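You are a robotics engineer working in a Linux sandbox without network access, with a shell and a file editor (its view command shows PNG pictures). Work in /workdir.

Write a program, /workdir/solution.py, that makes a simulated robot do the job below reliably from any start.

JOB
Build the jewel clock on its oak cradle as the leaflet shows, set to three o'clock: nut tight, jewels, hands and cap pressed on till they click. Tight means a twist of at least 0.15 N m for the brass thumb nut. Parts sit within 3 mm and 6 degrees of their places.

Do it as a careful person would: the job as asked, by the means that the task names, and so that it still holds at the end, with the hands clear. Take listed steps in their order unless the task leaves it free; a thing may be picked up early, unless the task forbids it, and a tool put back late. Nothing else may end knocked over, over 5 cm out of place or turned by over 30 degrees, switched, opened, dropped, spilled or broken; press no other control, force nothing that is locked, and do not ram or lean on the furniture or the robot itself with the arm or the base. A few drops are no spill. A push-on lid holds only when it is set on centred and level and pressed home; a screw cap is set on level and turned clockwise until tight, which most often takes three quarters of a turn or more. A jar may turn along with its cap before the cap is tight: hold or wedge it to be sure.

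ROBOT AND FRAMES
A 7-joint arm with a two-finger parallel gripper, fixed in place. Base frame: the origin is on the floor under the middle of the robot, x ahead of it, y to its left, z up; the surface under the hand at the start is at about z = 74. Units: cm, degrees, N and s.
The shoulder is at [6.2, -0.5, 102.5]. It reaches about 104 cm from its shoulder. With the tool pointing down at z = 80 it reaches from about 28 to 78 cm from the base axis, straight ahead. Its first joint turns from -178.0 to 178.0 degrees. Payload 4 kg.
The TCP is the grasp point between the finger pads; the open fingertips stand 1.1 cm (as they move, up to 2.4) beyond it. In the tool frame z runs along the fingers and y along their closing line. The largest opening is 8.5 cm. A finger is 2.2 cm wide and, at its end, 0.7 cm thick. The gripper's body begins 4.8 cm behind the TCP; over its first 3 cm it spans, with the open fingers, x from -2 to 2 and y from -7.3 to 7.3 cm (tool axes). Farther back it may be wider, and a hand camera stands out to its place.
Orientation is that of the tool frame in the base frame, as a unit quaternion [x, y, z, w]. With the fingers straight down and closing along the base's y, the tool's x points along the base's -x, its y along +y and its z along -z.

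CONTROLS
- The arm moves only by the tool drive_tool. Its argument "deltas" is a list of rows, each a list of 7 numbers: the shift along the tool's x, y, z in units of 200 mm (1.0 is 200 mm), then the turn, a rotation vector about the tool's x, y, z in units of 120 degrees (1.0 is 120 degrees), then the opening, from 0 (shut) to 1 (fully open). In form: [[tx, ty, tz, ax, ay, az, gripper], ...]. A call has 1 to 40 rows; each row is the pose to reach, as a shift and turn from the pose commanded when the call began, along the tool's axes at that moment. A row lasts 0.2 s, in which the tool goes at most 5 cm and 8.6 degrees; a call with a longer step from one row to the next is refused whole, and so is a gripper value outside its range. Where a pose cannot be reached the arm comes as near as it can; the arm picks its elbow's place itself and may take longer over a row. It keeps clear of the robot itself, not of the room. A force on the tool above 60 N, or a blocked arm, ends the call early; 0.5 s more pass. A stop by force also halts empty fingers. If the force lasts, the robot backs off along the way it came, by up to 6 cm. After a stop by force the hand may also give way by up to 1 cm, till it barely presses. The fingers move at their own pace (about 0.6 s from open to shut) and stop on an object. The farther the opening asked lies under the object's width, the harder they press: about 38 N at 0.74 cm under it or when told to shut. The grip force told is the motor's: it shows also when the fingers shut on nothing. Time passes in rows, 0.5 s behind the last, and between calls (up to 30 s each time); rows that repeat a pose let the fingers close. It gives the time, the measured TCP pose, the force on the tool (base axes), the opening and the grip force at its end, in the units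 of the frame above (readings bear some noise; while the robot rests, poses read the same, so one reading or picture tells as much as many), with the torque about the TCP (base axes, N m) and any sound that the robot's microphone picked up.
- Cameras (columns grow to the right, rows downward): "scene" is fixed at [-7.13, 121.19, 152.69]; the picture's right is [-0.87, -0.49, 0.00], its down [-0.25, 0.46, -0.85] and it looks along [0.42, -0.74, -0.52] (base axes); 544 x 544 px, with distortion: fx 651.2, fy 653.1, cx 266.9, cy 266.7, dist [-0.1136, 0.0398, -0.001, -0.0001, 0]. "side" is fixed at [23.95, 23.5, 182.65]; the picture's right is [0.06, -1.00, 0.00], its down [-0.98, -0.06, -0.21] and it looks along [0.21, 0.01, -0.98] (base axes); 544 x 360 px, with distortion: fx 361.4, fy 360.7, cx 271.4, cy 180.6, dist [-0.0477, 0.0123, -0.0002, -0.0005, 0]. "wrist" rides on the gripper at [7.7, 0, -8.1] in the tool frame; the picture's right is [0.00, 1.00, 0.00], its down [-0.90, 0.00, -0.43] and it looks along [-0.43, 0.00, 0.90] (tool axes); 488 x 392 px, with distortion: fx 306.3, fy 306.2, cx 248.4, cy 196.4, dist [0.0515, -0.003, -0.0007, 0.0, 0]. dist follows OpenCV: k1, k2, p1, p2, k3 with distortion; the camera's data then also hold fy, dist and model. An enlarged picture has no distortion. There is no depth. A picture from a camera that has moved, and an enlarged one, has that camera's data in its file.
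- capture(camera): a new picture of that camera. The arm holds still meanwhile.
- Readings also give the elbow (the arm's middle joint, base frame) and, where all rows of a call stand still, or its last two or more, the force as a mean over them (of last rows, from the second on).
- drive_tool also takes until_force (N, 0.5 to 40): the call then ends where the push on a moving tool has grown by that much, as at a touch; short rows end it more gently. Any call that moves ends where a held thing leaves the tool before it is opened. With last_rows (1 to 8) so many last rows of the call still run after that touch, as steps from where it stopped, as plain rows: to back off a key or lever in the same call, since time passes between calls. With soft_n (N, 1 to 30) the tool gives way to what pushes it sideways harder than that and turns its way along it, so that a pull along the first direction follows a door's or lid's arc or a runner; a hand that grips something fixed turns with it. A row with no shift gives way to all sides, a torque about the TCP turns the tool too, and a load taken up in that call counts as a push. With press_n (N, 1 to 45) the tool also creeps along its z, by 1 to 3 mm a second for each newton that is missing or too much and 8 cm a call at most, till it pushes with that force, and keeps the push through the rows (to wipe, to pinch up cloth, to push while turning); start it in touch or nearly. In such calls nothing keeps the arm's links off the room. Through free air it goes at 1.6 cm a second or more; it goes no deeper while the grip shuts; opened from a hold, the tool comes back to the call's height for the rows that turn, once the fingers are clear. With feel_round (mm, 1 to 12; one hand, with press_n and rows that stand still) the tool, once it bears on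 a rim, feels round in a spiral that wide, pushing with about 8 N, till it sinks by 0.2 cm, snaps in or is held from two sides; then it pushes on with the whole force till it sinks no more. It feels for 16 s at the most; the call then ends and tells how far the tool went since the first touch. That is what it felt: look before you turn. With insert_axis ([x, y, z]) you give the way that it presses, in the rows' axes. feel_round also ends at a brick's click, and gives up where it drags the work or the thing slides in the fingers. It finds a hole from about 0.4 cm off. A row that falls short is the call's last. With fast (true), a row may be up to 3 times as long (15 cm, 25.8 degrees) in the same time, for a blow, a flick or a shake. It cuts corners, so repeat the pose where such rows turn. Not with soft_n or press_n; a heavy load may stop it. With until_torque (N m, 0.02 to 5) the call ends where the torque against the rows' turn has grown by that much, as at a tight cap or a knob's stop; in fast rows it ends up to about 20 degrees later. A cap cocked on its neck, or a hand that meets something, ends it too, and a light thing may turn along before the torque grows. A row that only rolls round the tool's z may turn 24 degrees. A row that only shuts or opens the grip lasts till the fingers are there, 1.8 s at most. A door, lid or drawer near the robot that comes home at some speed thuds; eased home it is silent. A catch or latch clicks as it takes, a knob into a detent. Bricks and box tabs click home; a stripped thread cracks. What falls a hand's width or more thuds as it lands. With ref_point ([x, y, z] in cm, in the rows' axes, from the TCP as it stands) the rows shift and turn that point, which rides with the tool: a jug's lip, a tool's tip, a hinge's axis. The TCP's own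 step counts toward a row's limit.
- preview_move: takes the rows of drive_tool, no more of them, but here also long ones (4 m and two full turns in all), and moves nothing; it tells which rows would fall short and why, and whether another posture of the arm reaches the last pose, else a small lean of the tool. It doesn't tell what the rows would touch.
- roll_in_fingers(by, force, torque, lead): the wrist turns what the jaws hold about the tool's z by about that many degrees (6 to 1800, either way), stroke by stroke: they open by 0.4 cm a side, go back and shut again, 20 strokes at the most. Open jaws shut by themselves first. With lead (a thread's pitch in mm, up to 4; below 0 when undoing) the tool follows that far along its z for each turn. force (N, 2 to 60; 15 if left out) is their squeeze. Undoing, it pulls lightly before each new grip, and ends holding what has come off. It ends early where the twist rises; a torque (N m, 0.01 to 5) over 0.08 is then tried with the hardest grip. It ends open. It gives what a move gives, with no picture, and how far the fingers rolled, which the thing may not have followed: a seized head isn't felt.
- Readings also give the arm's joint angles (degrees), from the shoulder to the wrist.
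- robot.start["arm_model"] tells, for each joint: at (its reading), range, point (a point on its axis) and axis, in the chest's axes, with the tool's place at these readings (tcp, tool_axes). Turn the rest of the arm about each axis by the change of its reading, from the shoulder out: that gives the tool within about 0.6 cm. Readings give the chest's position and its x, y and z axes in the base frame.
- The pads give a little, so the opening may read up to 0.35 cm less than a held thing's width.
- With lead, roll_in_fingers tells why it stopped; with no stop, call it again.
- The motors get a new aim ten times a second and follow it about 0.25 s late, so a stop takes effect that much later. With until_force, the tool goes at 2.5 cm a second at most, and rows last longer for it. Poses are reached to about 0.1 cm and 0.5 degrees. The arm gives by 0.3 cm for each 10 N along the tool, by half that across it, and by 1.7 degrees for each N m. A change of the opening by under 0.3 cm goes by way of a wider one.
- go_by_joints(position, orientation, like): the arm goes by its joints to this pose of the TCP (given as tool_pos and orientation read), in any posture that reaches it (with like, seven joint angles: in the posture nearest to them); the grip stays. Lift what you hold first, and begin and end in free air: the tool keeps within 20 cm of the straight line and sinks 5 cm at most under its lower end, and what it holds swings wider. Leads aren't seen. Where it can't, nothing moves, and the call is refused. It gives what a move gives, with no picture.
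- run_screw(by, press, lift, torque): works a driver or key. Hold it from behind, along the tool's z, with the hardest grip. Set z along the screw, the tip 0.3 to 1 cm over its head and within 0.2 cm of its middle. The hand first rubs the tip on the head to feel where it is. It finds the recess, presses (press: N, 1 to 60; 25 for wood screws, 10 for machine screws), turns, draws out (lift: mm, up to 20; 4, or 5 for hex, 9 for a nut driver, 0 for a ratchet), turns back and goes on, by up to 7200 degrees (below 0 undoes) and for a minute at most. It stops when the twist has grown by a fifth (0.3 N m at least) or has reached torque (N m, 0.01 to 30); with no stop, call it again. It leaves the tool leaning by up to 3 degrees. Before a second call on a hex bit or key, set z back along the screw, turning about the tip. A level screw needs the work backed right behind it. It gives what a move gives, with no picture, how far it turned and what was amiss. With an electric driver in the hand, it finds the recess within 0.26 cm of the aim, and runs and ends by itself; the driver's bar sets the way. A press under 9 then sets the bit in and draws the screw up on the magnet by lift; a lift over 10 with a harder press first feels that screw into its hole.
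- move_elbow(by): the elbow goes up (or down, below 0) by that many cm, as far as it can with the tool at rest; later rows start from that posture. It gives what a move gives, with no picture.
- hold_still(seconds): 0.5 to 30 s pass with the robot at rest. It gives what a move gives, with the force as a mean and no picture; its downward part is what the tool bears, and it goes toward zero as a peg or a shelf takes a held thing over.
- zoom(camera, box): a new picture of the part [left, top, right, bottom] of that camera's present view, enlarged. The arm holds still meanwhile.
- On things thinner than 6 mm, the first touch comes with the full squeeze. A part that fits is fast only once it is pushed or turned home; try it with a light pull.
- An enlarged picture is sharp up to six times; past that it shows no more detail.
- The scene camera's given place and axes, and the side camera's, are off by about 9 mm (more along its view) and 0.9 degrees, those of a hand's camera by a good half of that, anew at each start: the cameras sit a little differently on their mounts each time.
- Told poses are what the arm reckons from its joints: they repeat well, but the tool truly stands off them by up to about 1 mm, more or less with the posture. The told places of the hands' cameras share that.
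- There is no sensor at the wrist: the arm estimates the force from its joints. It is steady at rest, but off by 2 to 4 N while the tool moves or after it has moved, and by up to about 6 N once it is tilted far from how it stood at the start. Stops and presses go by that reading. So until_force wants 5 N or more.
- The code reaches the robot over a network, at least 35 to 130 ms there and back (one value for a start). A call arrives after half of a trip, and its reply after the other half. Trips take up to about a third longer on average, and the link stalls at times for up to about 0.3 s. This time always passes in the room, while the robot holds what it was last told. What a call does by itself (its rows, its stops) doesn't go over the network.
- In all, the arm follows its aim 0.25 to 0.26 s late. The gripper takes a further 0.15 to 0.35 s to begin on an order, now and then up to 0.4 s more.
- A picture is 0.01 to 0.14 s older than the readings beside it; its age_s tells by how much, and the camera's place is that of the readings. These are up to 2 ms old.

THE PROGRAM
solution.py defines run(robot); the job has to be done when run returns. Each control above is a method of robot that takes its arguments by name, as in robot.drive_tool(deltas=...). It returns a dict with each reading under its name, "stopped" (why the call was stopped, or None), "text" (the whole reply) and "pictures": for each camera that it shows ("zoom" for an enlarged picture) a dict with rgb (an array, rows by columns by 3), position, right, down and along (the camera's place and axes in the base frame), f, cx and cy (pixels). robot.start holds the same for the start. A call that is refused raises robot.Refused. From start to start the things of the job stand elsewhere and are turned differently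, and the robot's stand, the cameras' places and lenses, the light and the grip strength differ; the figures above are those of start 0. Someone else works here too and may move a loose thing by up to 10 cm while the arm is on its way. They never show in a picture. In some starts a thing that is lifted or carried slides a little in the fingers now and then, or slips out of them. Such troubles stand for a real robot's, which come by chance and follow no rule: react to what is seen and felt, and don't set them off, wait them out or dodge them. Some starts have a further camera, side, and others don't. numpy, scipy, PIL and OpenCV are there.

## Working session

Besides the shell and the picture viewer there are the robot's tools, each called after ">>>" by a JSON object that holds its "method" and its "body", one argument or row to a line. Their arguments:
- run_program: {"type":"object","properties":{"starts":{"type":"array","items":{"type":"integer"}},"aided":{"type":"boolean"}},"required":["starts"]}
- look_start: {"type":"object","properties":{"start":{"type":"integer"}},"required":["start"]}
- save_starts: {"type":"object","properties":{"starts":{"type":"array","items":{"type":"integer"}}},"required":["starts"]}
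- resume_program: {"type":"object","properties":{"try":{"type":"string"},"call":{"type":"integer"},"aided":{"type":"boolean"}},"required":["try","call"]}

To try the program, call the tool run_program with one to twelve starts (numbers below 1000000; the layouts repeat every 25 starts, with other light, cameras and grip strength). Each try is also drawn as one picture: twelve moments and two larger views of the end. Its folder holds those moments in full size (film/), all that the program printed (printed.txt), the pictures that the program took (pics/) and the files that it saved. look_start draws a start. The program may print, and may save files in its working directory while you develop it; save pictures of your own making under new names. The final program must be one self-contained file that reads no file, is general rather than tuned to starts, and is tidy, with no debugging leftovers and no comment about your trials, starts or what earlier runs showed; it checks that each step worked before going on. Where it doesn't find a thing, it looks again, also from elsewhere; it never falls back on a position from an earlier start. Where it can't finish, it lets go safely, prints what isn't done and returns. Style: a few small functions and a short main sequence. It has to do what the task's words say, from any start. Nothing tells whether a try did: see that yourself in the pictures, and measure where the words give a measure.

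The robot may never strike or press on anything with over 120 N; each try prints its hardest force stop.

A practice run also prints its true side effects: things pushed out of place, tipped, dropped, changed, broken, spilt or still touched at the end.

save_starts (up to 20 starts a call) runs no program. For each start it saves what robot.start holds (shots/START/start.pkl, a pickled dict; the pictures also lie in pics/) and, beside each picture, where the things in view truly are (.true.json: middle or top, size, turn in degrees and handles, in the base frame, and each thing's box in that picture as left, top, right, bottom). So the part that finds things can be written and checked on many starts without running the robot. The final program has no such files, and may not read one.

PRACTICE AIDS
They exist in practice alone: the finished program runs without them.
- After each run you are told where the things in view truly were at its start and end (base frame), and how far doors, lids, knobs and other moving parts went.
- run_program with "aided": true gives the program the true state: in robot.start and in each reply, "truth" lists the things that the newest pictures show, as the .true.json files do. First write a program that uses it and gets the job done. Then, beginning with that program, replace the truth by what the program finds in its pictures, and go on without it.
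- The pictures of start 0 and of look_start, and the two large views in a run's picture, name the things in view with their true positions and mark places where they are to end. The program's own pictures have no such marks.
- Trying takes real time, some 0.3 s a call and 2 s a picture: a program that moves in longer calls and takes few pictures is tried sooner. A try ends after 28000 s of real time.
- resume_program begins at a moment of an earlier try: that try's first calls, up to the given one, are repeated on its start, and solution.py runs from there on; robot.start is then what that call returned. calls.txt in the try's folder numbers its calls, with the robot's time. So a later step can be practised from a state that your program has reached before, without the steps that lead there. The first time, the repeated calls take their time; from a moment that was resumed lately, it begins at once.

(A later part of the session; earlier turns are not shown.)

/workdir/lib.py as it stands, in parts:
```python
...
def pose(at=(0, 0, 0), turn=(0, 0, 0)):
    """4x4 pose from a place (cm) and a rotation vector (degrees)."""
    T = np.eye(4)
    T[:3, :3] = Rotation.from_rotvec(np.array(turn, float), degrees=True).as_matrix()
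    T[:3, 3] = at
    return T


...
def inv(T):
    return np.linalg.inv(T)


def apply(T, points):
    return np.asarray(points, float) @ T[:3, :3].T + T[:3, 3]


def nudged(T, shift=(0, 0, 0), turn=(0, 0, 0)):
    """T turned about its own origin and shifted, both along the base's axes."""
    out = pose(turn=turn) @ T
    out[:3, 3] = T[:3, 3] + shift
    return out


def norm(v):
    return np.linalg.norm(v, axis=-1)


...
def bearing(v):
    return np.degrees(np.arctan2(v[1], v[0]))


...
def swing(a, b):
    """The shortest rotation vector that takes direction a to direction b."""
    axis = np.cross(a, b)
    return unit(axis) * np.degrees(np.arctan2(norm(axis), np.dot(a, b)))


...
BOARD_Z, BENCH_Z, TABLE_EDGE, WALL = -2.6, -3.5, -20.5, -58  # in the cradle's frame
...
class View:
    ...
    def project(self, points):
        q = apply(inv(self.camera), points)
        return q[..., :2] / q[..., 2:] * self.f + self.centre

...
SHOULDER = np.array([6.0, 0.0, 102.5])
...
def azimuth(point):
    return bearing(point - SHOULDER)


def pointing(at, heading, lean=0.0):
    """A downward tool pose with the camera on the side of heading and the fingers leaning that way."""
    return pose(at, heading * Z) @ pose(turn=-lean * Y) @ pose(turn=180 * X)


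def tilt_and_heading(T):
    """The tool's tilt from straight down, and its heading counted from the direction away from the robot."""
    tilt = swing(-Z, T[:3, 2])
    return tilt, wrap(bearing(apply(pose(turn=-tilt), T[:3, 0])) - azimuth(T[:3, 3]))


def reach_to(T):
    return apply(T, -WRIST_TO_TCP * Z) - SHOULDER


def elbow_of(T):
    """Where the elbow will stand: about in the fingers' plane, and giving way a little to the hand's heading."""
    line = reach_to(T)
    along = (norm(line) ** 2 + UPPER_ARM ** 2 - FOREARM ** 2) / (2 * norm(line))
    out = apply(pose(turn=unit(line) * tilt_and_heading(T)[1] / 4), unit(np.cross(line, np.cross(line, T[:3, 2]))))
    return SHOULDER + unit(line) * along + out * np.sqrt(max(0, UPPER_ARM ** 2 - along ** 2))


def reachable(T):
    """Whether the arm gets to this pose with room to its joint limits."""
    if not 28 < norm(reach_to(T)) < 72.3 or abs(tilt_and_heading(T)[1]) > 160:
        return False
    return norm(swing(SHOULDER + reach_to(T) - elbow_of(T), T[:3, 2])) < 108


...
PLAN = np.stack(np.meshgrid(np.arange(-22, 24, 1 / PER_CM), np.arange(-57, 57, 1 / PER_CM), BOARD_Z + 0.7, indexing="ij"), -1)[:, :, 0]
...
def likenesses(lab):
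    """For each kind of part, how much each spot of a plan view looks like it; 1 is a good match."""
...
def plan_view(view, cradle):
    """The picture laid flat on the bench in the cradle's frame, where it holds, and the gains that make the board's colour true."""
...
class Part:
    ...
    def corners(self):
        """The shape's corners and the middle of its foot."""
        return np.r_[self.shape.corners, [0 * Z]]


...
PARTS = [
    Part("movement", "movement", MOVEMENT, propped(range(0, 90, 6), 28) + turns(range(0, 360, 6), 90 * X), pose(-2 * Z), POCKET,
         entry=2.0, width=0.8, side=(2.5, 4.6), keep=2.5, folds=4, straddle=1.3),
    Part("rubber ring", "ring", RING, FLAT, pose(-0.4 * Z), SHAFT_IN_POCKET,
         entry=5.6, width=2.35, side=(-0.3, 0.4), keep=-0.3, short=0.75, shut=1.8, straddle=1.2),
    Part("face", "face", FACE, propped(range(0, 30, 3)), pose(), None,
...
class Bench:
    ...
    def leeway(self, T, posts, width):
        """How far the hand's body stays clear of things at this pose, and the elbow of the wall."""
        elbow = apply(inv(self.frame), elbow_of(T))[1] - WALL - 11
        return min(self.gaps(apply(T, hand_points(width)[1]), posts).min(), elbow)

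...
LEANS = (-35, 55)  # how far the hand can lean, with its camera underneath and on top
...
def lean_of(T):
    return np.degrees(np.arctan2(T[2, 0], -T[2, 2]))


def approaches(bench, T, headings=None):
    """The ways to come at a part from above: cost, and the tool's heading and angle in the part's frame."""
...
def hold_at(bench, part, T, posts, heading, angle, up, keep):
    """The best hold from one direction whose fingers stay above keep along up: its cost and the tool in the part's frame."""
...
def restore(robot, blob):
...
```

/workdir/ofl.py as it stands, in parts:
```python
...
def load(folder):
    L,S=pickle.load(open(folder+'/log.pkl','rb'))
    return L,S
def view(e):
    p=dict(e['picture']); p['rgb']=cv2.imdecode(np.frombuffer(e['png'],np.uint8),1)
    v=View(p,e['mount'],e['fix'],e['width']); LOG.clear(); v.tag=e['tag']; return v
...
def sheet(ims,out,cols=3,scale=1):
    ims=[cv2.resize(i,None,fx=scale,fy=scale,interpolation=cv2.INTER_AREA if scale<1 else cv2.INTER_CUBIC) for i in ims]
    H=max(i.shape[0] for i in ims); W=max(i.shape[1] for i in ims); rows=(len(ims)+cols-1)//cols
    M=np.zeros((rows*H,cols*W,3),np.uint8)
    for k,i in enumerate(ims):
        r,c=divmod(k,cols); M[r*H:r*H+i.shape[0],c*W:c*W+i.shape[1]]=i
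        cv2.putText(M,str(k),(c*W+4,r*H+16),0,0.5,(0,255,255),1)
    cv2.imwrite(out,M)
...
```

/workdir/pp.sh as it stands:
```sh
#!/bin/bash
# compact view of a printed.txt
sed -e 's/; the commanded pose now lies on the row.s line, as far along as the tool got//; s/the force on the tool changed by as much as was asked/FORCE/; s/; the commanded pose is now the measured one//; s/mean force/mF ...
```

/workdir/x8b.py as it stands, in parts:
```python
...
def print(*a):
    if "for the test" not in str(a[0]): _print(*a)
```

```bash
cd /workdir; ./pp.sh 033_start56 zzz 150 | sed -n '/DROP/,$p' | grep -v -E "^\[[0-9]+\] (colour|above|mark|gap|let go|in hand|grip)" | awk '/next hour hand/{p=1} p||/DROP|TROUBLE|review/' | head -90
```

```text
[722] DROP hour hand [0.96 -13.62 6.03]
[724] TROUBLE hour hand dropped for the test
[793] DROP minute hand [-0.06 0.03 7.08]
[795] TROUBLE minute hand dropped for the test
[848] TROUBLE minute hand the arm was stopped (stopped in row 27: the force on the tool passed its limit at 72 N (the readings are from after the stop
[858] TROUBLE minute hand the arm was stopped (stopped in row 9: the force on the tool passed its limit at 61 N (the readings are from after the stop)
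[868] TROUBLE minute hand the arm was stopped (stopped in row 8: the force on the tool passed its limit at 60 N (the readings are from after the stop)
[876] TROUBLE minute hand the arm was stopped (stopped in row 9: the force on the tool passed its limit at 60 N (the readings are from after the stop)
[884] TROUBLE minute hand the arm was stopped (stopped in row 9: the force on the tool passed its limit at 60 N (the readings are from after the stop)
[892] TROUBLE minute hand the arm was stopped (stopped in row 9: the force on the tool passed its limit at 60 N (the readings are from after the stop)
[900] TROUBLE minute hand the arm was stopped (stopped in row 9: the force on the tool passed its limit at 60 N (the readings are from after the stop)
[909] TROUBLE minute hand the arm was stopped (stopped in row 9: the force on the tool passed its limit at 60 N (the readings are from after the stop)
[918] TROUBLE minute hand the arm was stopped (stopped in row 9: the force on the tool passed its limit at 60 N (the readings are from after the stop)
[927] TROUBLE minute hand the arm was stopped (stopped in row 9: the force on the tool passed its limit at 60 N (the readings are from after the stop)
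[935] TROUBLE minute hand the arm was stopped (stopped in row 9: the force on the tool passed its limit at 60 N (the readings are from after the stop)
[944] TROUBLE minute hand the arm was stopped (stopped in row 9: the force on the tool passed its limit at 60 N (the readings are from after the stop)
[952] TROUBLE minute hand the arm was stopped (stopped in row 9: the force on the tool passed its limit at 60 N (the readings are from after the stop)
[962] TROUBLE minute hand the arm was stopped (stopped in row 9: the force on the tool passed its limit at 60 N (the readings are from after the stop)
```

```bash
cd /workdir; ./pp.sh 033_start25 zzz 150 | sed -n '/next hour hand/,$p' | head -70; cat ofl.py; cat show.py
```

```text
[627] == next hour hand 868.3 J3 13.5
[627] try 1.38 [14.17 -8.17 -1.9]
[631] hub 0.74 [0.49 0.22]
[631] recognise hour hand True 0.85 [14.02 -8.31 -2.55 0.15 1.54 -98.61]
[631] hold 0.56 1.57 [67.5, 0] -0.0 -41.11
[633] above 0.85 [0.07 -0.06 0 0 0 0.24] [-0.01 -0.01 -0.01 0.16 -0.13 0.06]
[636] grip 1.48 32.4
[638] DROP hour hand [11.53 -7.02 4.49]
[640] TROUBLE hour hand dropped for the test
[647] try 1.64 [10.17 -23. -1.9]
[651] hub 0.75 [0.51 0.24]
[651] recognise hour hand False 0.85 [10.2 -23.33 -2.56 0.37 -0.36 52.4]
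[656] try 1.31 [9.67 -1.67 1.3]
[660] hub 0.57 [1.66 1.47]
[660] recognise hour hand False 0.57 [10.87 0.07 0.66 -121.32 -7.69 128.56]
[665] try 1.43 [12.33 -19.83 -1.9]
[669] hub 0.39 [0.54 0.32]
[669] recognise hour hand True 0.44 [12.94 -20.44 -3.14 43.77 -95.61 -99.18]
[674] hub 0.35 [0.54 0.32 0.52 0.44]
[674] recognise hour hand True 0.4 [12.68 -20.34 -3.28 28.5 -77.22 -102.58]
[679] try 1.32 [10. 1. 1.3]
[683] hub 0.58 [1.5 1.16]
[683] recognise hour hand False 0.58 [10.87 0.11 0.58 120.26 -6.19 -124.4]
[705] try 1.02 [10.17 -23.17 -1.9]
[709] hub 0.72 [0.52 0.24]
[709] recognise hour hand False 0.84 [10.2 -23.32 -2.56 -0.33 -1.07 52.32]
[714] try 0.93 [9.5 -9.67 -1.9]
[718] hub 0.32 [0.6 0.84]
[718] recognise hour hand False 0.49 [10.9 -8.06 -0.97 81.2 72.18 67.71]
[725] hub 0.29 [0.52 0.82 0.42 0.53]
[725] recognise hour hand True 0.34 [11.51 -8.77 -1.92 -63.21 -64.16 68.44]
[730] try 1.06 [-11.33 23.83 -1.9]
[734] hub 0.73 [0.74 0.78]
[734] recognise hour hand False 0.73 [-11.47 24.53 -2.45 0.99 -1.57 0.16]
[739] try 0.99 [12.17 -1.67 -1.9]
[743] hub 0.43 [1.36 1.17]
[743] recognise hour hand False 0.43 [10.39 -0.1 -0.47 -115.6 2.62 130.5]
[765] try 0.88 [12.33 -19.67 -1.9]
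[769] hub 0.4 [0.56 0.32]
[769] recognise hour hand True 0.44 [13.16 -20.28 -3.06 44.64 -96.78 -99.54]
[776] hub 0.35 [0.55 0.34 0.55 0.46]
[776] recognise hour hand True 0.39 [13.18 -20.28 -2.59 45.16 -76.13 -121.68]
[781] try 0.94 [4.67 -9.67 -1.9]
[785] hub 0.39 [1.02 1.11]
[785] recognise hour hand False 0.39 [3.22 -7.69 -1.61 50.6 81.28 -49.79]
[790] try 0.87 [-11.5 29.83 -1.9]
[794] hub 0.74 [0.8 0.77]
[794] recognise hour hand False 0.74 [-11.46 30.53 -2.4 1.93 -0.4 0.12]
[799] try 0.89 [12.17 0.17 -1.9]
[803] hub 0.44 [1.46 1.23]
[803] recognise hour hand False 0.44 [9.66 0.08 -0.24 0.81 98.27 -1.32]
[825] try 0.88 [1. -9.5 -1.9]
[829] hub 0.47 [0.69 0.75]
[829] recognise hour hand False 0.47 [-1.11 -7.43 -1.32 -72.61 65.98 72.42]
[834] try 0.93 [11.83 2. -1.9]
[840] hub 0.41 [1.5 0.72]
[840] recognise hour hand False 0.41 [9.73 0.32 -1.62 -115.72 -0.2 137.31]
[845] try 0.87 [3.17 -9.5 -1.9]
[849] hub 0.39 [1.3 1.38]
[849] recognise hour hand False 0.39 [2.87 -6.86 -1.24 51.39 87.12 -44.02]
[854] try 0.82 [2.5 -4.17 1.3]
[858] hub 0.64 [0.81 0.61]
[858] recognise hour hand False 0.58 [2.51 -2.82 1.78 32.21 14.96 80.63]
[865] hub 0.61 [0.87 0.89 0.88 0.85]
[865] recognise hour hand False 0.61 [3.14 -2.24 0.37 -25.99 15.11 134.31]
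from lib import *
import pickle, glob, json
def load(folder):
    L,S=pickle.load(open(folder+'/log.pkl','rb'))
    return L,S
def view(e):
    p=dict(e['picture']); p['rgb']=cv2.imdecode(np.frombuffer(e['png'],np.uint8),1)
    v=View(p,e['mount'],e['fix'],e['width']); LOG.clear(); v.tag=e['tag']; return v
def bgr(v): return np.ascontiguousarray(v.rgb[...,::-1])
def sheet(ims,out,cols=3,scale=1):
    ims=[cv2.resize(i,None,fx=scale,fy=scale,interpolation=cv2.INTER_AREA if scale<1 else cv2.INTER_CUBIC) for i in ims]
    H=max(i.shape[0] for i in ims); W=max(i.shape[1] for i in ims); rows=(len(ims)+cols-1)//cols
    M=np.zeros((rows*H,cols*W,3),np.uint8)
    for k,i in enumerate(ims):
        r,c=divmod(k,cols); M[r*H:r*H+i.shape[0],c*W:c*W+i.shape[1]]=i
        cv2.putText(M,str(k),(c*W+4,r*H+16),0,0.5,(0,255,255),1)
    cv2.imwrite(out,M)
def draw(im,v,shape,T,col=(0,255,0)):
    _,px,_,_=v.outline(shape,T)
    for p in px: cv2.circle(im,tuple(np.round(p*16).astype(int)),8,col,-1,cv2.LINE_AA,4)
    return im
import os
import sys
from ofl import *
# show.py cols scale RUN:callA-callB[,callC-callD] ...
cols=int(sys.argv[1]); sc=float(sys.argv[2]); ims=[]
for spec in sys.argv[3:]:
    run,rs=spec.split(':'); L,S=load('runs/'+run)
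    rs=[[int(x) for x in (r.split('-')*2)[:2]] for r in rs.split(',')]
    for n,e in enumerate(L):
        if not any(a<=e['call']<=b for a,b in rs): continue
        im=cv2.imdecode(np.frombuffer(e['png'],np.uint8),1)[...,::-1].copy()
        g=float(os.environ.get('G',1))
        if g!=1: im=(255*(im/255)**g).astype(np.uint8)
        if not os.environ.get('RAW'):
          for px,col in zip(e.get('fits',[]),[(0,255,0),(255,0,255),(255,255,0),(0,0,255)]*5):
            for p in px: cv2.circle(im,tuple(int(x) for x in np.round(p*16)),10,col,-1,cv2.LINE_AA,4)
        im=cv2.resize(im,None,fx=sc,fy=sc,interpolation=cv2.INTER_AREA if sc<1 else cv2.INTER_CUBIC)
        cv2.putText(im,f"{run[-8:]} #{n} c{e.get('call')} {e['tag']}",(30,16),0,0.45,(255,255,255),1)
        ims.append(im)
sheet(ims,'v/show.png',cols)
```

```bash
cd /workdir; ./pp.sh 033_start56 zzz 150 | sed -n '/DROP minute/,$p' | head -50;  G=0.7 python3 show.py 4 0.75 033_start25:640-683,714-725
```

```text
[793] DROP minute hand [-0.06 0.03 7.08]
[795] TROUBLE minute hand dropped for the test
[806] clock 0.72 [0.01 0.02 0 0. 0.01 -0.09]
[810] seated minute hand 0.48 [0.25 -0.01 1.06 0.01 -0.18 -3.51]
[810] try 1.28 [9.33 -1.5 1.3]
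[814] hub 0.53 [0.55 0.42]
[814] recognise minute hand True 0.54 [6.39 -0.04 0.36 31.19 6.61 152.76]
[819] hub 0.48 [0.53 0.4 0.52 0.46]
[819] recognise minute hand True 0.49 [7. 0.16 2.07 -37.32 165.48 -20.92]
[819] hold none
[819] hold none
[819] rescue 10.03 -40.0 0 1.83
[821] above 0.42 [-0.03 -0.02 0.01 0.07 0.19 0.68] [0 0.02 0.02 -0.11 0.02 -0.02]
[824] grip 2.01 32.1
[825] spot 3.34 0.0 [1.75 -24.03 -0.06] 0.0
[827] down F [0.6, 0.2, 0.7] Tz -0.01 w 2.01 stopped in row 17: FORCE
[829] == turned minute hand 1244.2 J3 -12.0
[829] try 3.14 [2. -24. -1.9]
[833] hub 0.55 [0.61 0.59]
[833] recognise minute hand False 0.33 [2. -24.08 -1.41 15.54 33.2 125.37]
[838] try 0.97 [-11.67 29.83 -1.9]
[842] hub 0.8 [0.78 0.78]
[842] recognise minute hand False 0.8 [-11.46 30.54 -2.46 1.67 -0.93 0.25]
[847] try 0.51 [20.17 -56.5 -1.9]
[848] TROUBLE minute hand the arm was stopped (stopped in row 27: the force on the tool passed its limit at 72 N (the readings are from after the stop
[857] try 1.12 [11.33 -57. -1.9]
[858] TROUBLE minute hand the arm was stopped (stopped in row 9: the force on the tool passed its limit at 61 N (the readings are from after the stop)
[867] try 1.14 [3.33 -57. -1.9]
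[868] TROUBLE minute hand the arm was stopped (stopped in row 8: the force on the tool passed its limit at 60 N (the readings are from after the stop)
[875] try 1.14 [-0.17 -57. -1.9]
[876] TROUBLE minute hand the arm was stopped (stopped in row 9: the force on the tool passed its limit at 60 N (the readings are from after the stop)
[883] try 1.14 [-0.17 -57. -1.9]
[884] TROUBLE minute hand the arm was stopped (stopped in row 9: the force on the tool passed its limit at 60 N (the readings are from after the stop)
[891] try 1.07 [1.17 -57. -1.9]
[892] TROUBLE minute hand the arm was stopped (stopped in row 9: the force on the tool passed its limit at 60 N (the readings are from after the stop)
[899] try 1.05 [1.33 -57. -1.9]
[900] TROUBLE minute hand the arm was stopped (stopped in row 9: the force on the tool passed its limit at 60 N (the readings are from after the stop)
[908] try 1.05 [1.33 -57. -1.9]
[909] TROUBLE minute hand the arm was stopped (stopped in row 9: the force on the tool passed its limit at 60 N (the readings are from after the stop)
[917] try 1.05 [1.83 -57. -1.9]
[918] TROUBLE minute hand the arm was stopped (stopped in row 9: the force on the tool passed its limit at 60 N (the readings are from after the stop)
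[926] try 1.11 [0. -57. -1.9]
[927] TROUBLE minute hand the arm was stopped (stopped in row 9: the force on the tool passed its limit at 60 N (the readings are from after the stop)
[934] try 1.04 [1.17 -57. -1.9]
[935] TROUBLE minute hand the arm was stopped (stopped in row 9: the force on the tool passed its limit at 60 N (the readings are from after the stop)
[943] try 0.95 [2.67 -57. -1.9]
[944] TROUBLE minute hand the arm was stopped (stopped in row 9: the force on the tool passed its limit at 60 N (the readings are from after the stop)
[951] try 1.04 [1. -57. -1.9]
[952] TROUBLE minute hand the arm was stopped (stopped in row 9: the force on the tool passed its limit at 60 N (the readings are from after the stop)
[961] try 1.01 [1.83 -57. -1.9]
```

View /workdir/v/show.png

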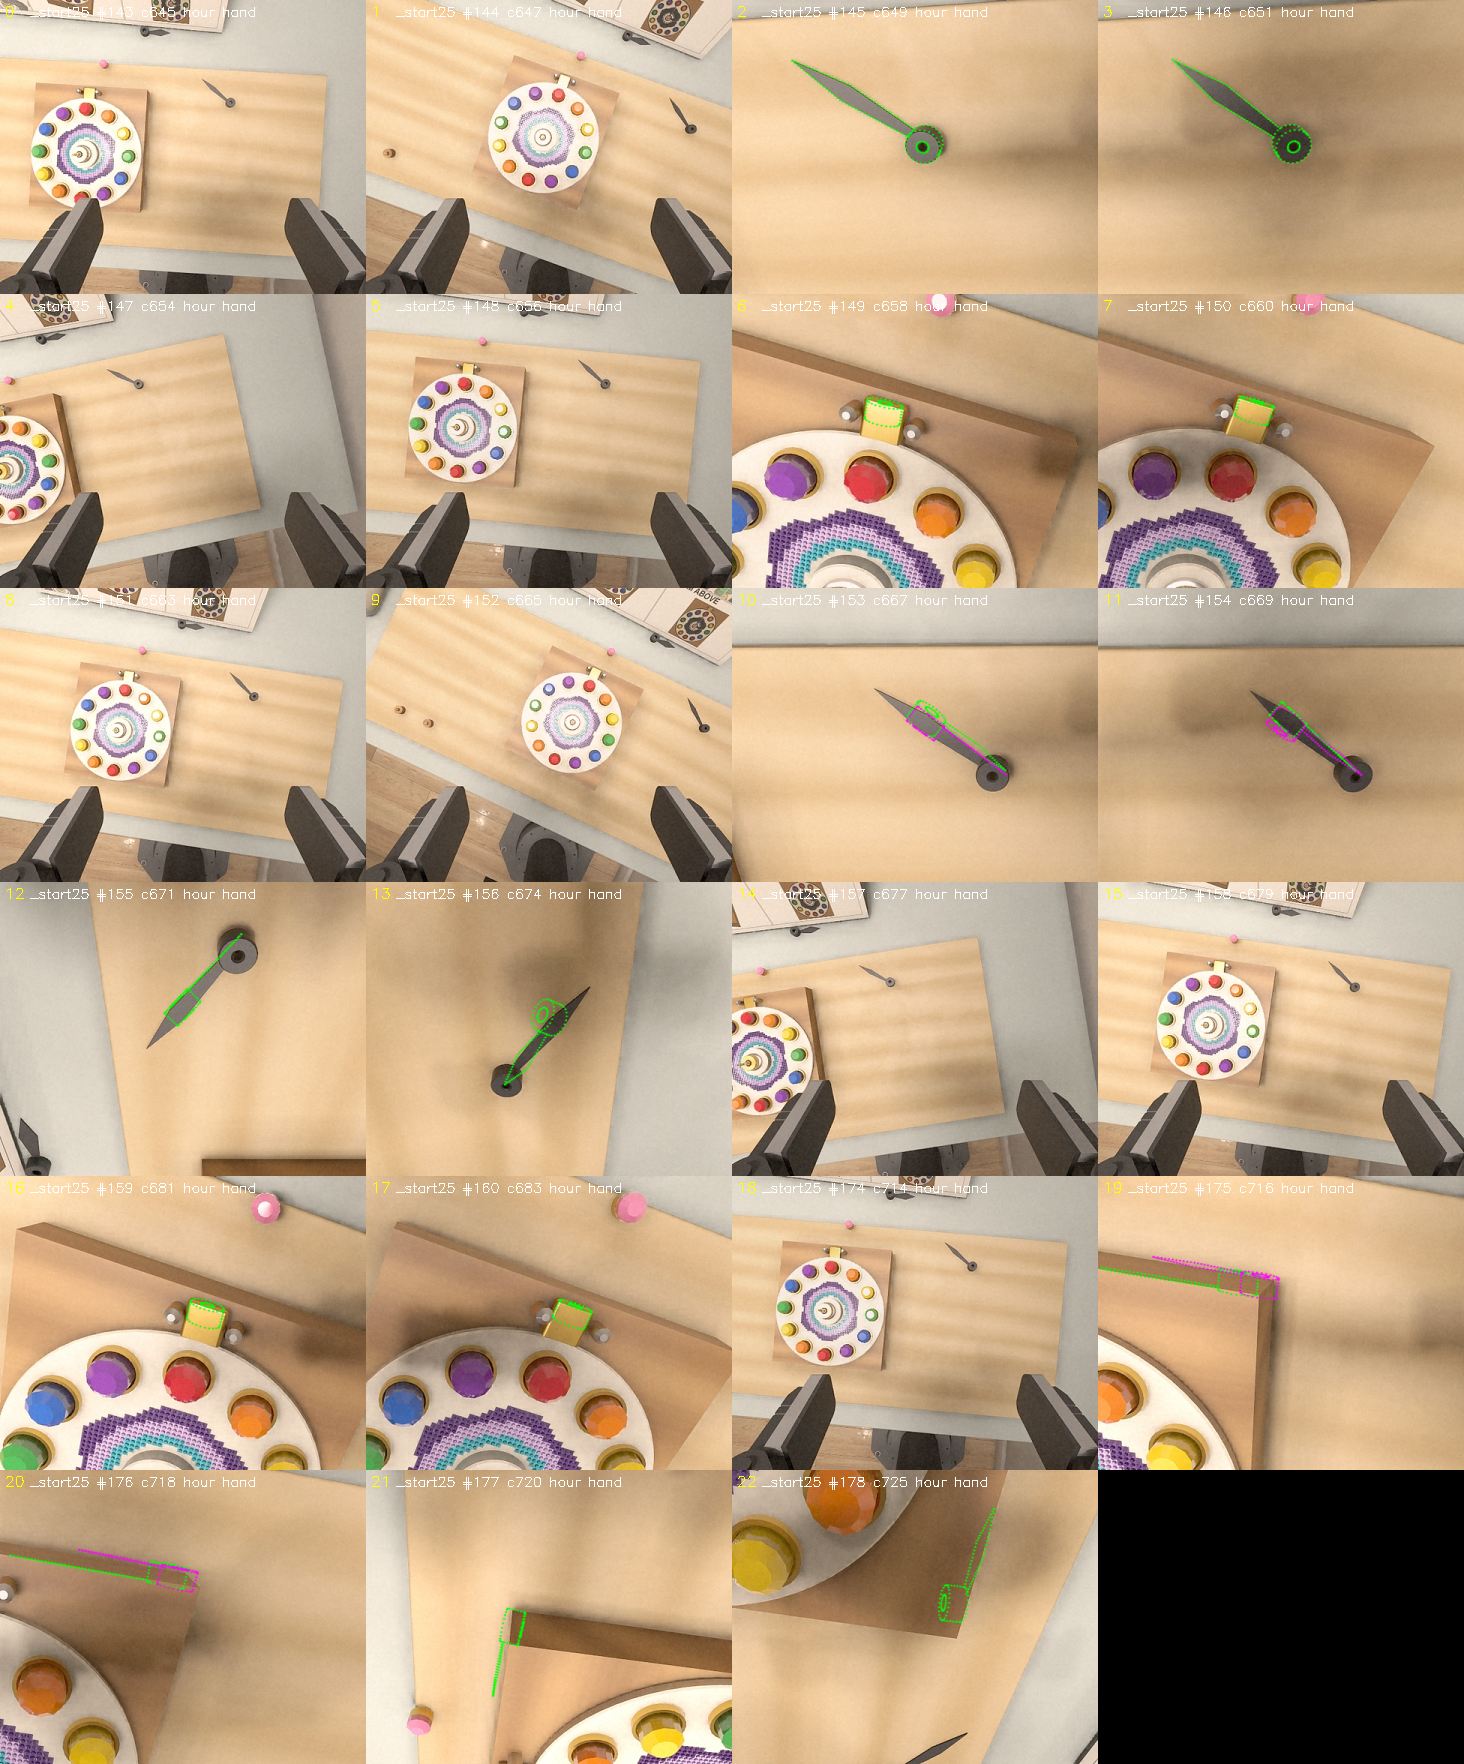

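```bash
cd /workdir; cat src/f_survey.py; grep -n "WALL\|BENCH_Z =\|BOARD_Z =" src/*.py | head
```

```text
# ---------------------------------------------------------------- the survey: where each kind of part may lie

PER_CM = 6
PLAN = np.stack(np.meshgrid(np.arange(-22, 24, 1 / PER_CM), np.arange(-57, 57, 1 / PER_CM), BOARD_Z + 0.7, indexing="ij"), -1)[:, :, 0]
ON_CLOCK = (abs(PLAN[..., 0] - 1) < 10.5) & (abs(PLAN[..., 1]) < 9.5)
PLAN[ON_CLOCK, 2] = 1.3
ON_BOARD = (abs(PLAN[..., 0]) < 14) & (abs(abs(PLAN[..., 1]) - 25) < 13)
WOOD = np.array([0.86, 0.725, 0.51])
HUES = {"red": 33, "orange": 56, "yellow": 89, "green": 140, "blue": -73, "purple": -42}


def blurred(image, cm):
    return cv2.GaussianBlur(image, (0, 0), cm * PER_CM)


def all_round(image, radius):
    """For each spot, the values at twelve places round it, in rising order."""
    image = blurred(image, 0.1 * radius)
    return np.sort([np.roll(image, np.round(toward(a)[:2] * radius * PER_CM).astype(int), (0, 1)) for a in range(0, 360, 30)], 0)


def stands_out(image, radius, around):
    return blurred(image, 0.45 * radius) - all_round(image, around)[-3]


def tint(lab, hue, spread=12):
    return norm(lab[..., 1:]) * np.exp(-0.5 * (wrap(np.degrees(np.arctan2(lab[..., 2], lab[..., 1])) - hue) / spread) ** 2)


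def without_glare(image):
    """Fills the white spot that the light leaves on a glossy top."""
    return cv2.morphologyEx(image, cv2.MORPH_CLOSE, cv2.getStructuringElement(cv2.MORPH_ELLIPSE, (9, 9)))


def likenesses(lab):
    """For each kind of part, how much each spot of a plan view looks like it; 1 is a good match."""
    light, colour = lab[..., 0], norm(lab[..., 1:])
    rubber = np.exp(-(norm((lab - np.float32([46, 33, 26])) * np.float32([0.5, 1, 1])) / 17) ** 2)
    jewels = {name: stands_out(without_glare(tint(lab, hue)), 1, 1.9) / 45 for name, hue in HUES.items()}
    peaks = {name: cv2.dilate(likeness, np.ones((PER_CM + 1,) * 2)) for name, likeness in jewels.items()}
    return {**{name: jewels[name] * (peaks[name] == np.max([*peaks.values()], 0)) for name in HUES},
            "cap": stands_out(without_glare(tint(lab, 5, 15)), 0.7, 1.5) / 35,
            "ring": stands_out(rubber, 1.2, 2.1) / 0.7,
            "washer": stands_out(light - 2 * colour, 1.2, 2.2) / 45,
            "nut": np.minimum(stands_out(-light, 0.3, 0.85), blurred(tint(lab, 92, 20), 0.7) - 12) / 25,
            "hand": np.minimum(stands_out(-light, 0.7, 1.6), stands_out(-light - 2 * colour, 0.7, 1.6)) / 35,
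            "movement": stands_out(-light - colour, 2.6, 5) / 45,
            "face": all_round(tint(lab, -40, 25), 4.6)[3] / 18}


def plan_view(view, cradle):
    """The picture laid flat on the bench in the cradle's frame, where it holds, and the gains that make the board's colour true."""
    pixels = view.project(apply(cradle, PLAN)).astype(np.float32)
    finger_row = view.project(apply(view.tool, [1.3, 4, 1.3]))[1]
    seen = (pixels > 8).all(-1) & (pixels < (view.size[0] - 8, finger_row - 8)).all(-1)
    rgb = cv2.remap(view.rgb, pixels[..., 0], pixels[..., 1], cv2.INTER_LINEAR, borderMode=cv2.BORDER_REPLICATE)
    gains = WOOD / np.median(rgb[ON_BOARD & seen], 0)
    return to_lab(rgb * gains), seen, gains


class Survey:
    """Maps of the likeness to each kind of part over the bench."""

    def __init__(self, arm, cradle):
        self.arm, self.cradle, self.maps, self.gains, self.rounds = arm, cradle, {}, None, 0
        x, y = PLAN[..., 0], PLAN[..., 1]
        self.open = (x > TABLE_EDGE) & ((x < 20.5) | (abs(y) > 25)) & ((y < 42) | (x < 0))

    def look(self, spots):
        self.arm.opening = FULL_OPENING
        self.arm.move(nudged(self.arm.at, max(0, self.cradle[2, 3] + 15 - self.arm.at[2, 3]) * Z))
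        fresh, covered = {}, False
        for spot in spots:
            self.arm.straighten(self.cradle[:3, 3])
            self.arm.move(overhead(self.arm, spot, 42))
            lab, seen, self.gains = plan_view(self.arm.picture(), self.cradle)
            covered = covered | seen
            for kind, likeness in likenesses(lab).items():
                fresh[kind] = np.maximum(fresh.get(kind, 0), likeness * seen * self.open)
        self.maps = {kind: np.where(covered, fresh[kind], self.maps.get(kind, 0)) for kind in fresh}

    def look_around(self, point):
        self.look([point + side * toward(azimuth(point) + 90) for side in (-9, 9)])

    def look_everywhere(self):
        """Each round looks from other places, so that glare and shadows move."""
        shift = 6 * toward(130 * self.rounds) * (self.rounds > 0)
        self.rounds += 1
        places = [(8, 16), (4, 42), (-16, 42), (-18, 16), (-18, -10), (-16, -34), (4, -40), (8, -16)]
        self.look([apply(self.cradle, shift + (x, y, BOARD_Z)) for x, y in places])

    def near(self, point, radius):
        return norm((apply(self.cradle, PLAN) - point)[..., :2]) < radius

    def forget(self, point, radius):
        near = self.near(point, radius)
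        for likeness in self.maps.values():
            likeness[near] = 0

    def expect(self, kind, point):
        self.maps[kind] = np.maximum(self.maps[kind], blurred(self.near(point, 0.5) * 6.0, 0.4))

    def spots(self, kind, least):
        """The likely places of a kind of part, best first, and their likenesses."""
        likeness = self.maps[kind]
        peak = (likeness == cv2.dilate(likeness, np.ones((3 * PER_CM + 1,) * 2))) & (likeness > least)
        order = np.argsort(-likeness[peak])
        return apply(self.cradle, PLAN[peak][order]), likeness[peak][order]
src/b_models.py:9:BOARD_Z, BENCH_Z, TABLE_EDGE, WALL = -2.6, -3.5, -20.5, -58  # in the cradle's frame
src/h_bench.py:7:                      (-99, 99, -99, WALL, 99)])  # table, board, tray and wall: x and y from and to, and the top
src/h_bench.py:94:        elbow = apply(inv(self.frame), elbow_of(T))[1] - WALL - 11
```

```bash
cd /workdir; G=0.7 python3 show.py 4 0.75 033_start56:806-821,847-857
```

```text
(no output)
```

View /workdir/v/show.png

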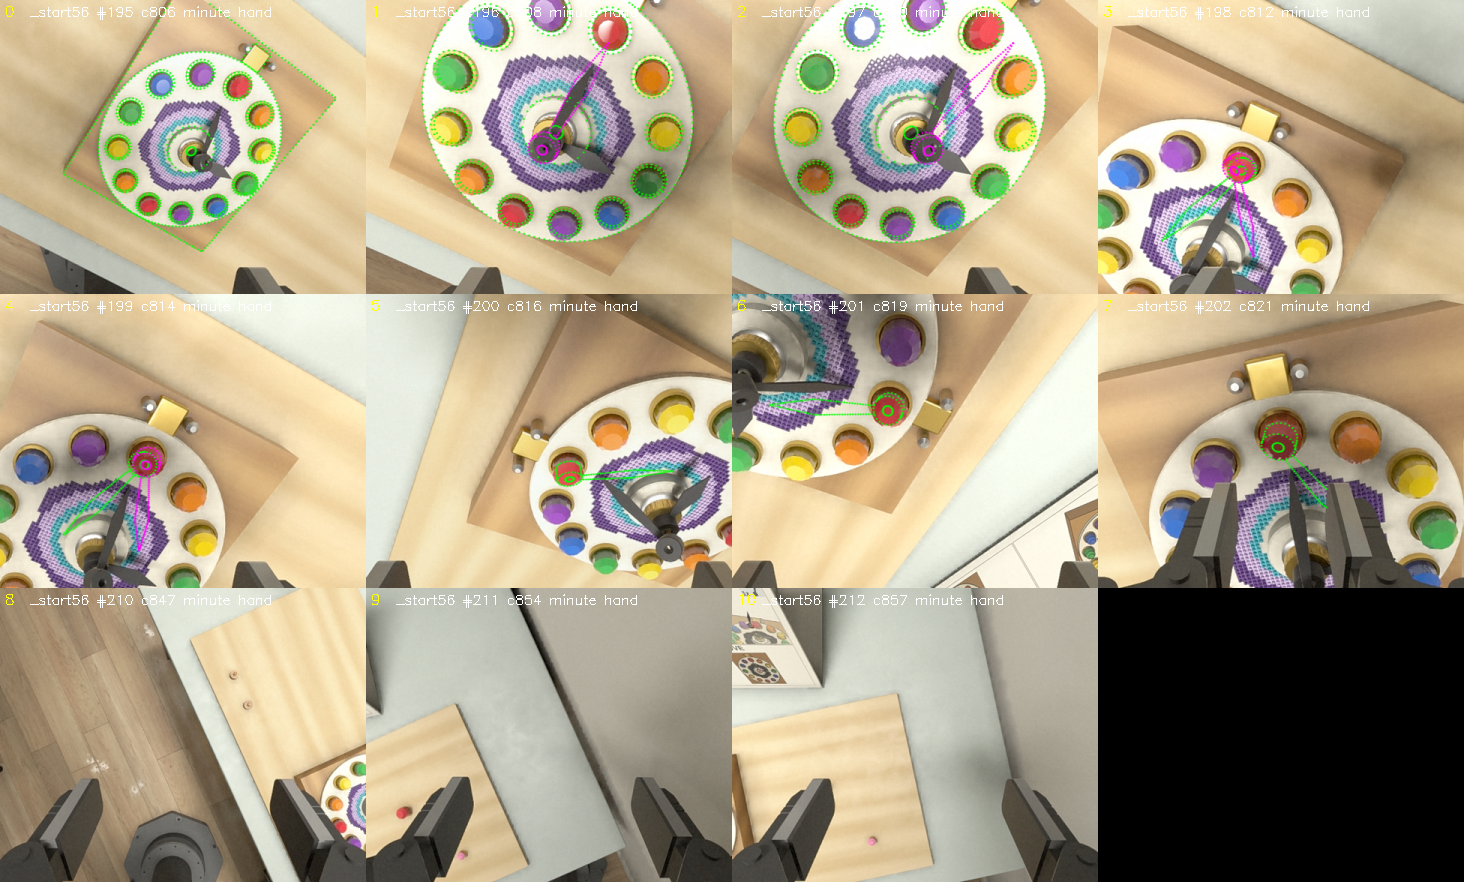

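```bash
cd /workdir; cat >> ofl.py <<'E'
def bench_at(run, call):
    L,S=load('runs/'+run); blob=base64.b64encode(pickle.dumps((call,S['ck'][call])))
    class R: start={}; Refused=Exception
    return restore(R, blob), L
def views_at(L,a,b): return [view(e) for e in L if a<=e['call']<=b]
def part_named(n): return [p for p in PARTS if p.name==n][0]
E
cat > t20.py <<'E'
from ofl import *
import lib
b,L=bench_at('033_start51',439)
p=part_named('red jewel at 12')
T=b.frame@pose([-5.36,14.16,-1.53],[-114.64,-42.66,121.66])
print(T[:3,2], b.frame[:3,:3].T@T[:3,2], norm((T[:3,3]-SHOULDER)[:2]), azimuth(T[:3,3]), bearing(T[:3,2]))
posts=b.posts(p,T)
for cost,h,a in approaches(b,T):
    if abs(a)<=70:
        tool=T@pointing(0*Z,h,a)
        lean=np.clip(a,*LEANS); up=(pointing(0*Z,h,a)@inv(pointing(0*Z,0,lean)))[:3,2]
        c,G=hold_at(b,p,T,posts,h,a,up,(p.corners@up).min()+0.1)
        print(round(h),a,'lean',round(lean_of(tool)),'head',round(tilt_and_heading(tool)[1]),'cost',round(c,2),'leeway',round(b.leeway(T@G,posts,2),2),reachable(T@G),reachable(nudged(T@G,7*Z)))
for lean in (35,40,45,50,55):
    tool=pointing(T[:3,3],bearing(-T[:3,2]),lean); print(lean,reachable(tool@pose(-3*Z)),norm(reach_to(tool)),norm(swing(SHOULDER + reach_to(tool) - elbow_of(tool), tool[:3, 2])))
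E
python3 t20.py
```

```text
[-0.5  -0.87 -0.  ] [-0.97 -0.26 -0.  ] 51.49658767054387 59.382539777931 -119.93840014454581
206 -70 lean 20 head 1 cost 0.03 leeway 0.4 True True
206 -65 lean 25 head 1 cost 0.22 leeway -0.02 True True
206 -60 lean 30 head 1 cost 0.84 leeway -0.15 True True
206 -55 lean 35 head 1 cost 2.0 leeway -0.44 True True
206 -50 lean 40 head 1 cost 2.61 leeway -0.56 True True
35 True 33.73889593938818 27.469089259518448
40 True 31.700303550962104 38.838044780257135
45 False 29.945539000137966 50.59800967519236
50 False 28.541453196367303 62.58134994554904
55 False 27.553075461967858 74.50934833724601
```

```bash
cd /workdir; cat > t21.py <<'E'
from ofl import *
b,L=bench_at('033_start25',627)
ims=[]
for e in L:
    if e['call'] in (645,647,654,656,665):
        v=view(e); lab,seen,g=plan_view(v,b.frame)
        pixels = v.project(apply(b.frame, PLAN)).astype(np.float32)
        rgb = cv2.remap(v.rgb, pixels[..., 0], pixels[..., 1], cv2.INTER_LINEAR)
        m=likenesses(lab)['hand']*seen
        sl=(slice(36*6,None),slice(27*6,77*6))
        im=np.vstack([rgb[sl][::-1,::-1,::-1],cv2.cvtColor((m[sl][::-1,::-1].clip(0,1)*255).astype(np.uint8),cv2.COLOR_GRAY2BGR)])
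        ims.append(np.ascontiguousarray(im))
        k=np.unravel_index((m*(PLAN[...,0]>17)*(abs(PLAN[...,1]+8)<8)).argmax(),m.shape); print(e['call'],PLAN[k],m[k])
sheet(ims,'v/show.png',2,2.6)
E
python3 t21.py
```

```text
645 [22.   -7.67 -1.9 ] 1.3259256
647 [21.83 -7.5  -1.9 ] 1.1775746
654 [22.   -8.17 -1.9 ] 1.3157612
656 [22.   -7.67 -1.9 ] 1.2418447
665 [21.83 -7.33 -1.9 ] 1.216941
```

View /workdir/v/show.png

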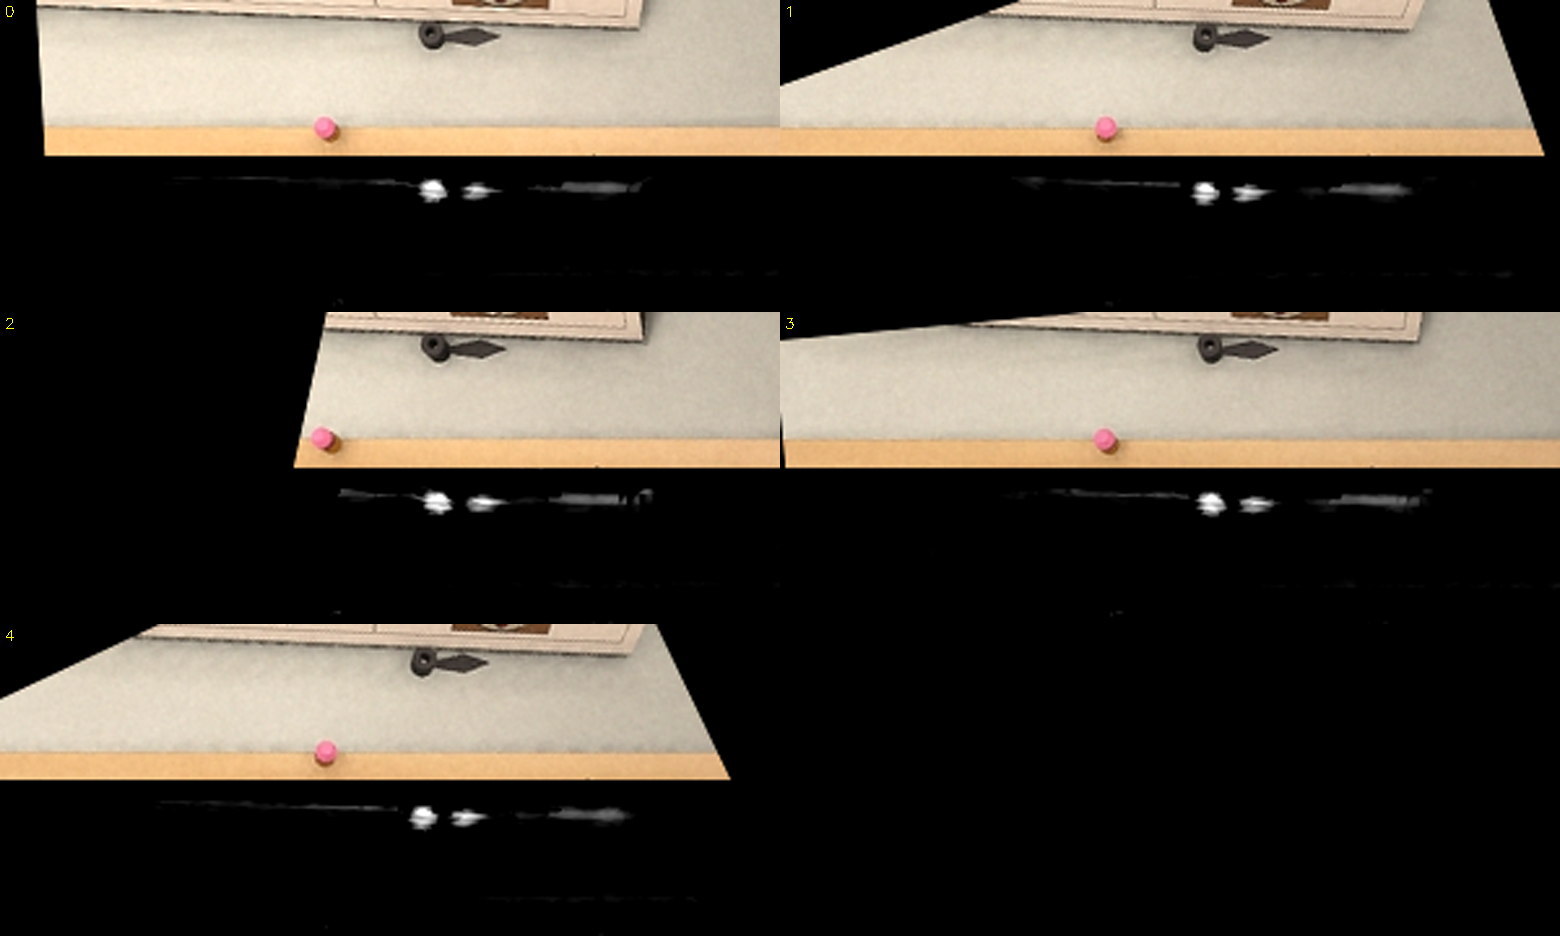

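```bash
cd /workdir; ls runs | tr '\n' ' '; cat > t22.py <<'E'
from ofl import *
runs=['033_start25','031_start26','028_start27','031_start28','031_start29','031_start30','031_start31','031_start32','033_start33','028_start34','031_start35','033_start36','031_start37']
G=np.stack(np.meshgrid(np.arange(44,10,-1/5), np.arange(58,-62,-1/5), BENCH_Z, indexing="ij"), -1)[:, :, 0]
ims=[]
for r in runs:
    L,S=load('runs/'+r); c=min(S['ck']); fr=S['ck'][c]['bench']['frame']
    es=[e for e in L if e['call']<=c][-8:]
    out=np.zeros(G.shape,np.uint8)
    for e,(lo,hi) in ((es[1],(30,99)),(es[6],(-99,-30)),(es[0],(0,30)),(es[7],(-30,0))):
        v=view(e); px=v.project(apply(fr,G)).astype(np.float32)
        rgb=cv2.remap(v.rgb,px[...,0],px[...,1],cv2.INTER_LINEAR)
        m=(G[...,1]>=lo)&(G[...,1]<hi); out[m]=rgb[m][:,::-1]
    for x in (20,25): out[int((44-x)*5),::4]=(0,0,255)
    for y in (-50,-25,0,25): out[::4,int((58-y)*5)]=(0,0,255)
    ims.append(out)
sheet(ims,'v/show.png',2,1.3)
E
python3 t22.py
```

```text
002_start1 003_start0 004_start0 005_start0 006_start0 007_start0 008_start0 009_start0 009_start11 009_start2 010_start0 011_start1 011_start10 011_start12 011_start3 011_start4 011_start5 011_start6 011_start7 011_start8 011_start9 012_start26 012_start27 012_start28 012_start29 012_start30 012_start31 012_start32 012_start33 012_start34 012_start36 013_start0 014_start0 014_start10 015_start0 016_start0 017_start0 017_start10 017_start4 017_start9 018_start1 018_start2 018_start3 018_start4 018_start5 018_start6 018_start7 018_start8 019_start6 020_start11 020_start12 020_start2 020_start6 020_start8 020_start9 021_start12 022_start0 022_start12 022_start3 022_start5 023_start12 024_start3 025_start5 026_start5 027_start0 028_start27 028_start31 028_start34 028_start37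 029_start31 030_start31 031_start26 031_start28 031_start29 031_start30 031_start31 031_start32 031_start35 031_start37 032_start28 032_start31 032_start32 032_start35 033_start25 033_start33 033_start36 033_start51 033_start54 033_start56 
```

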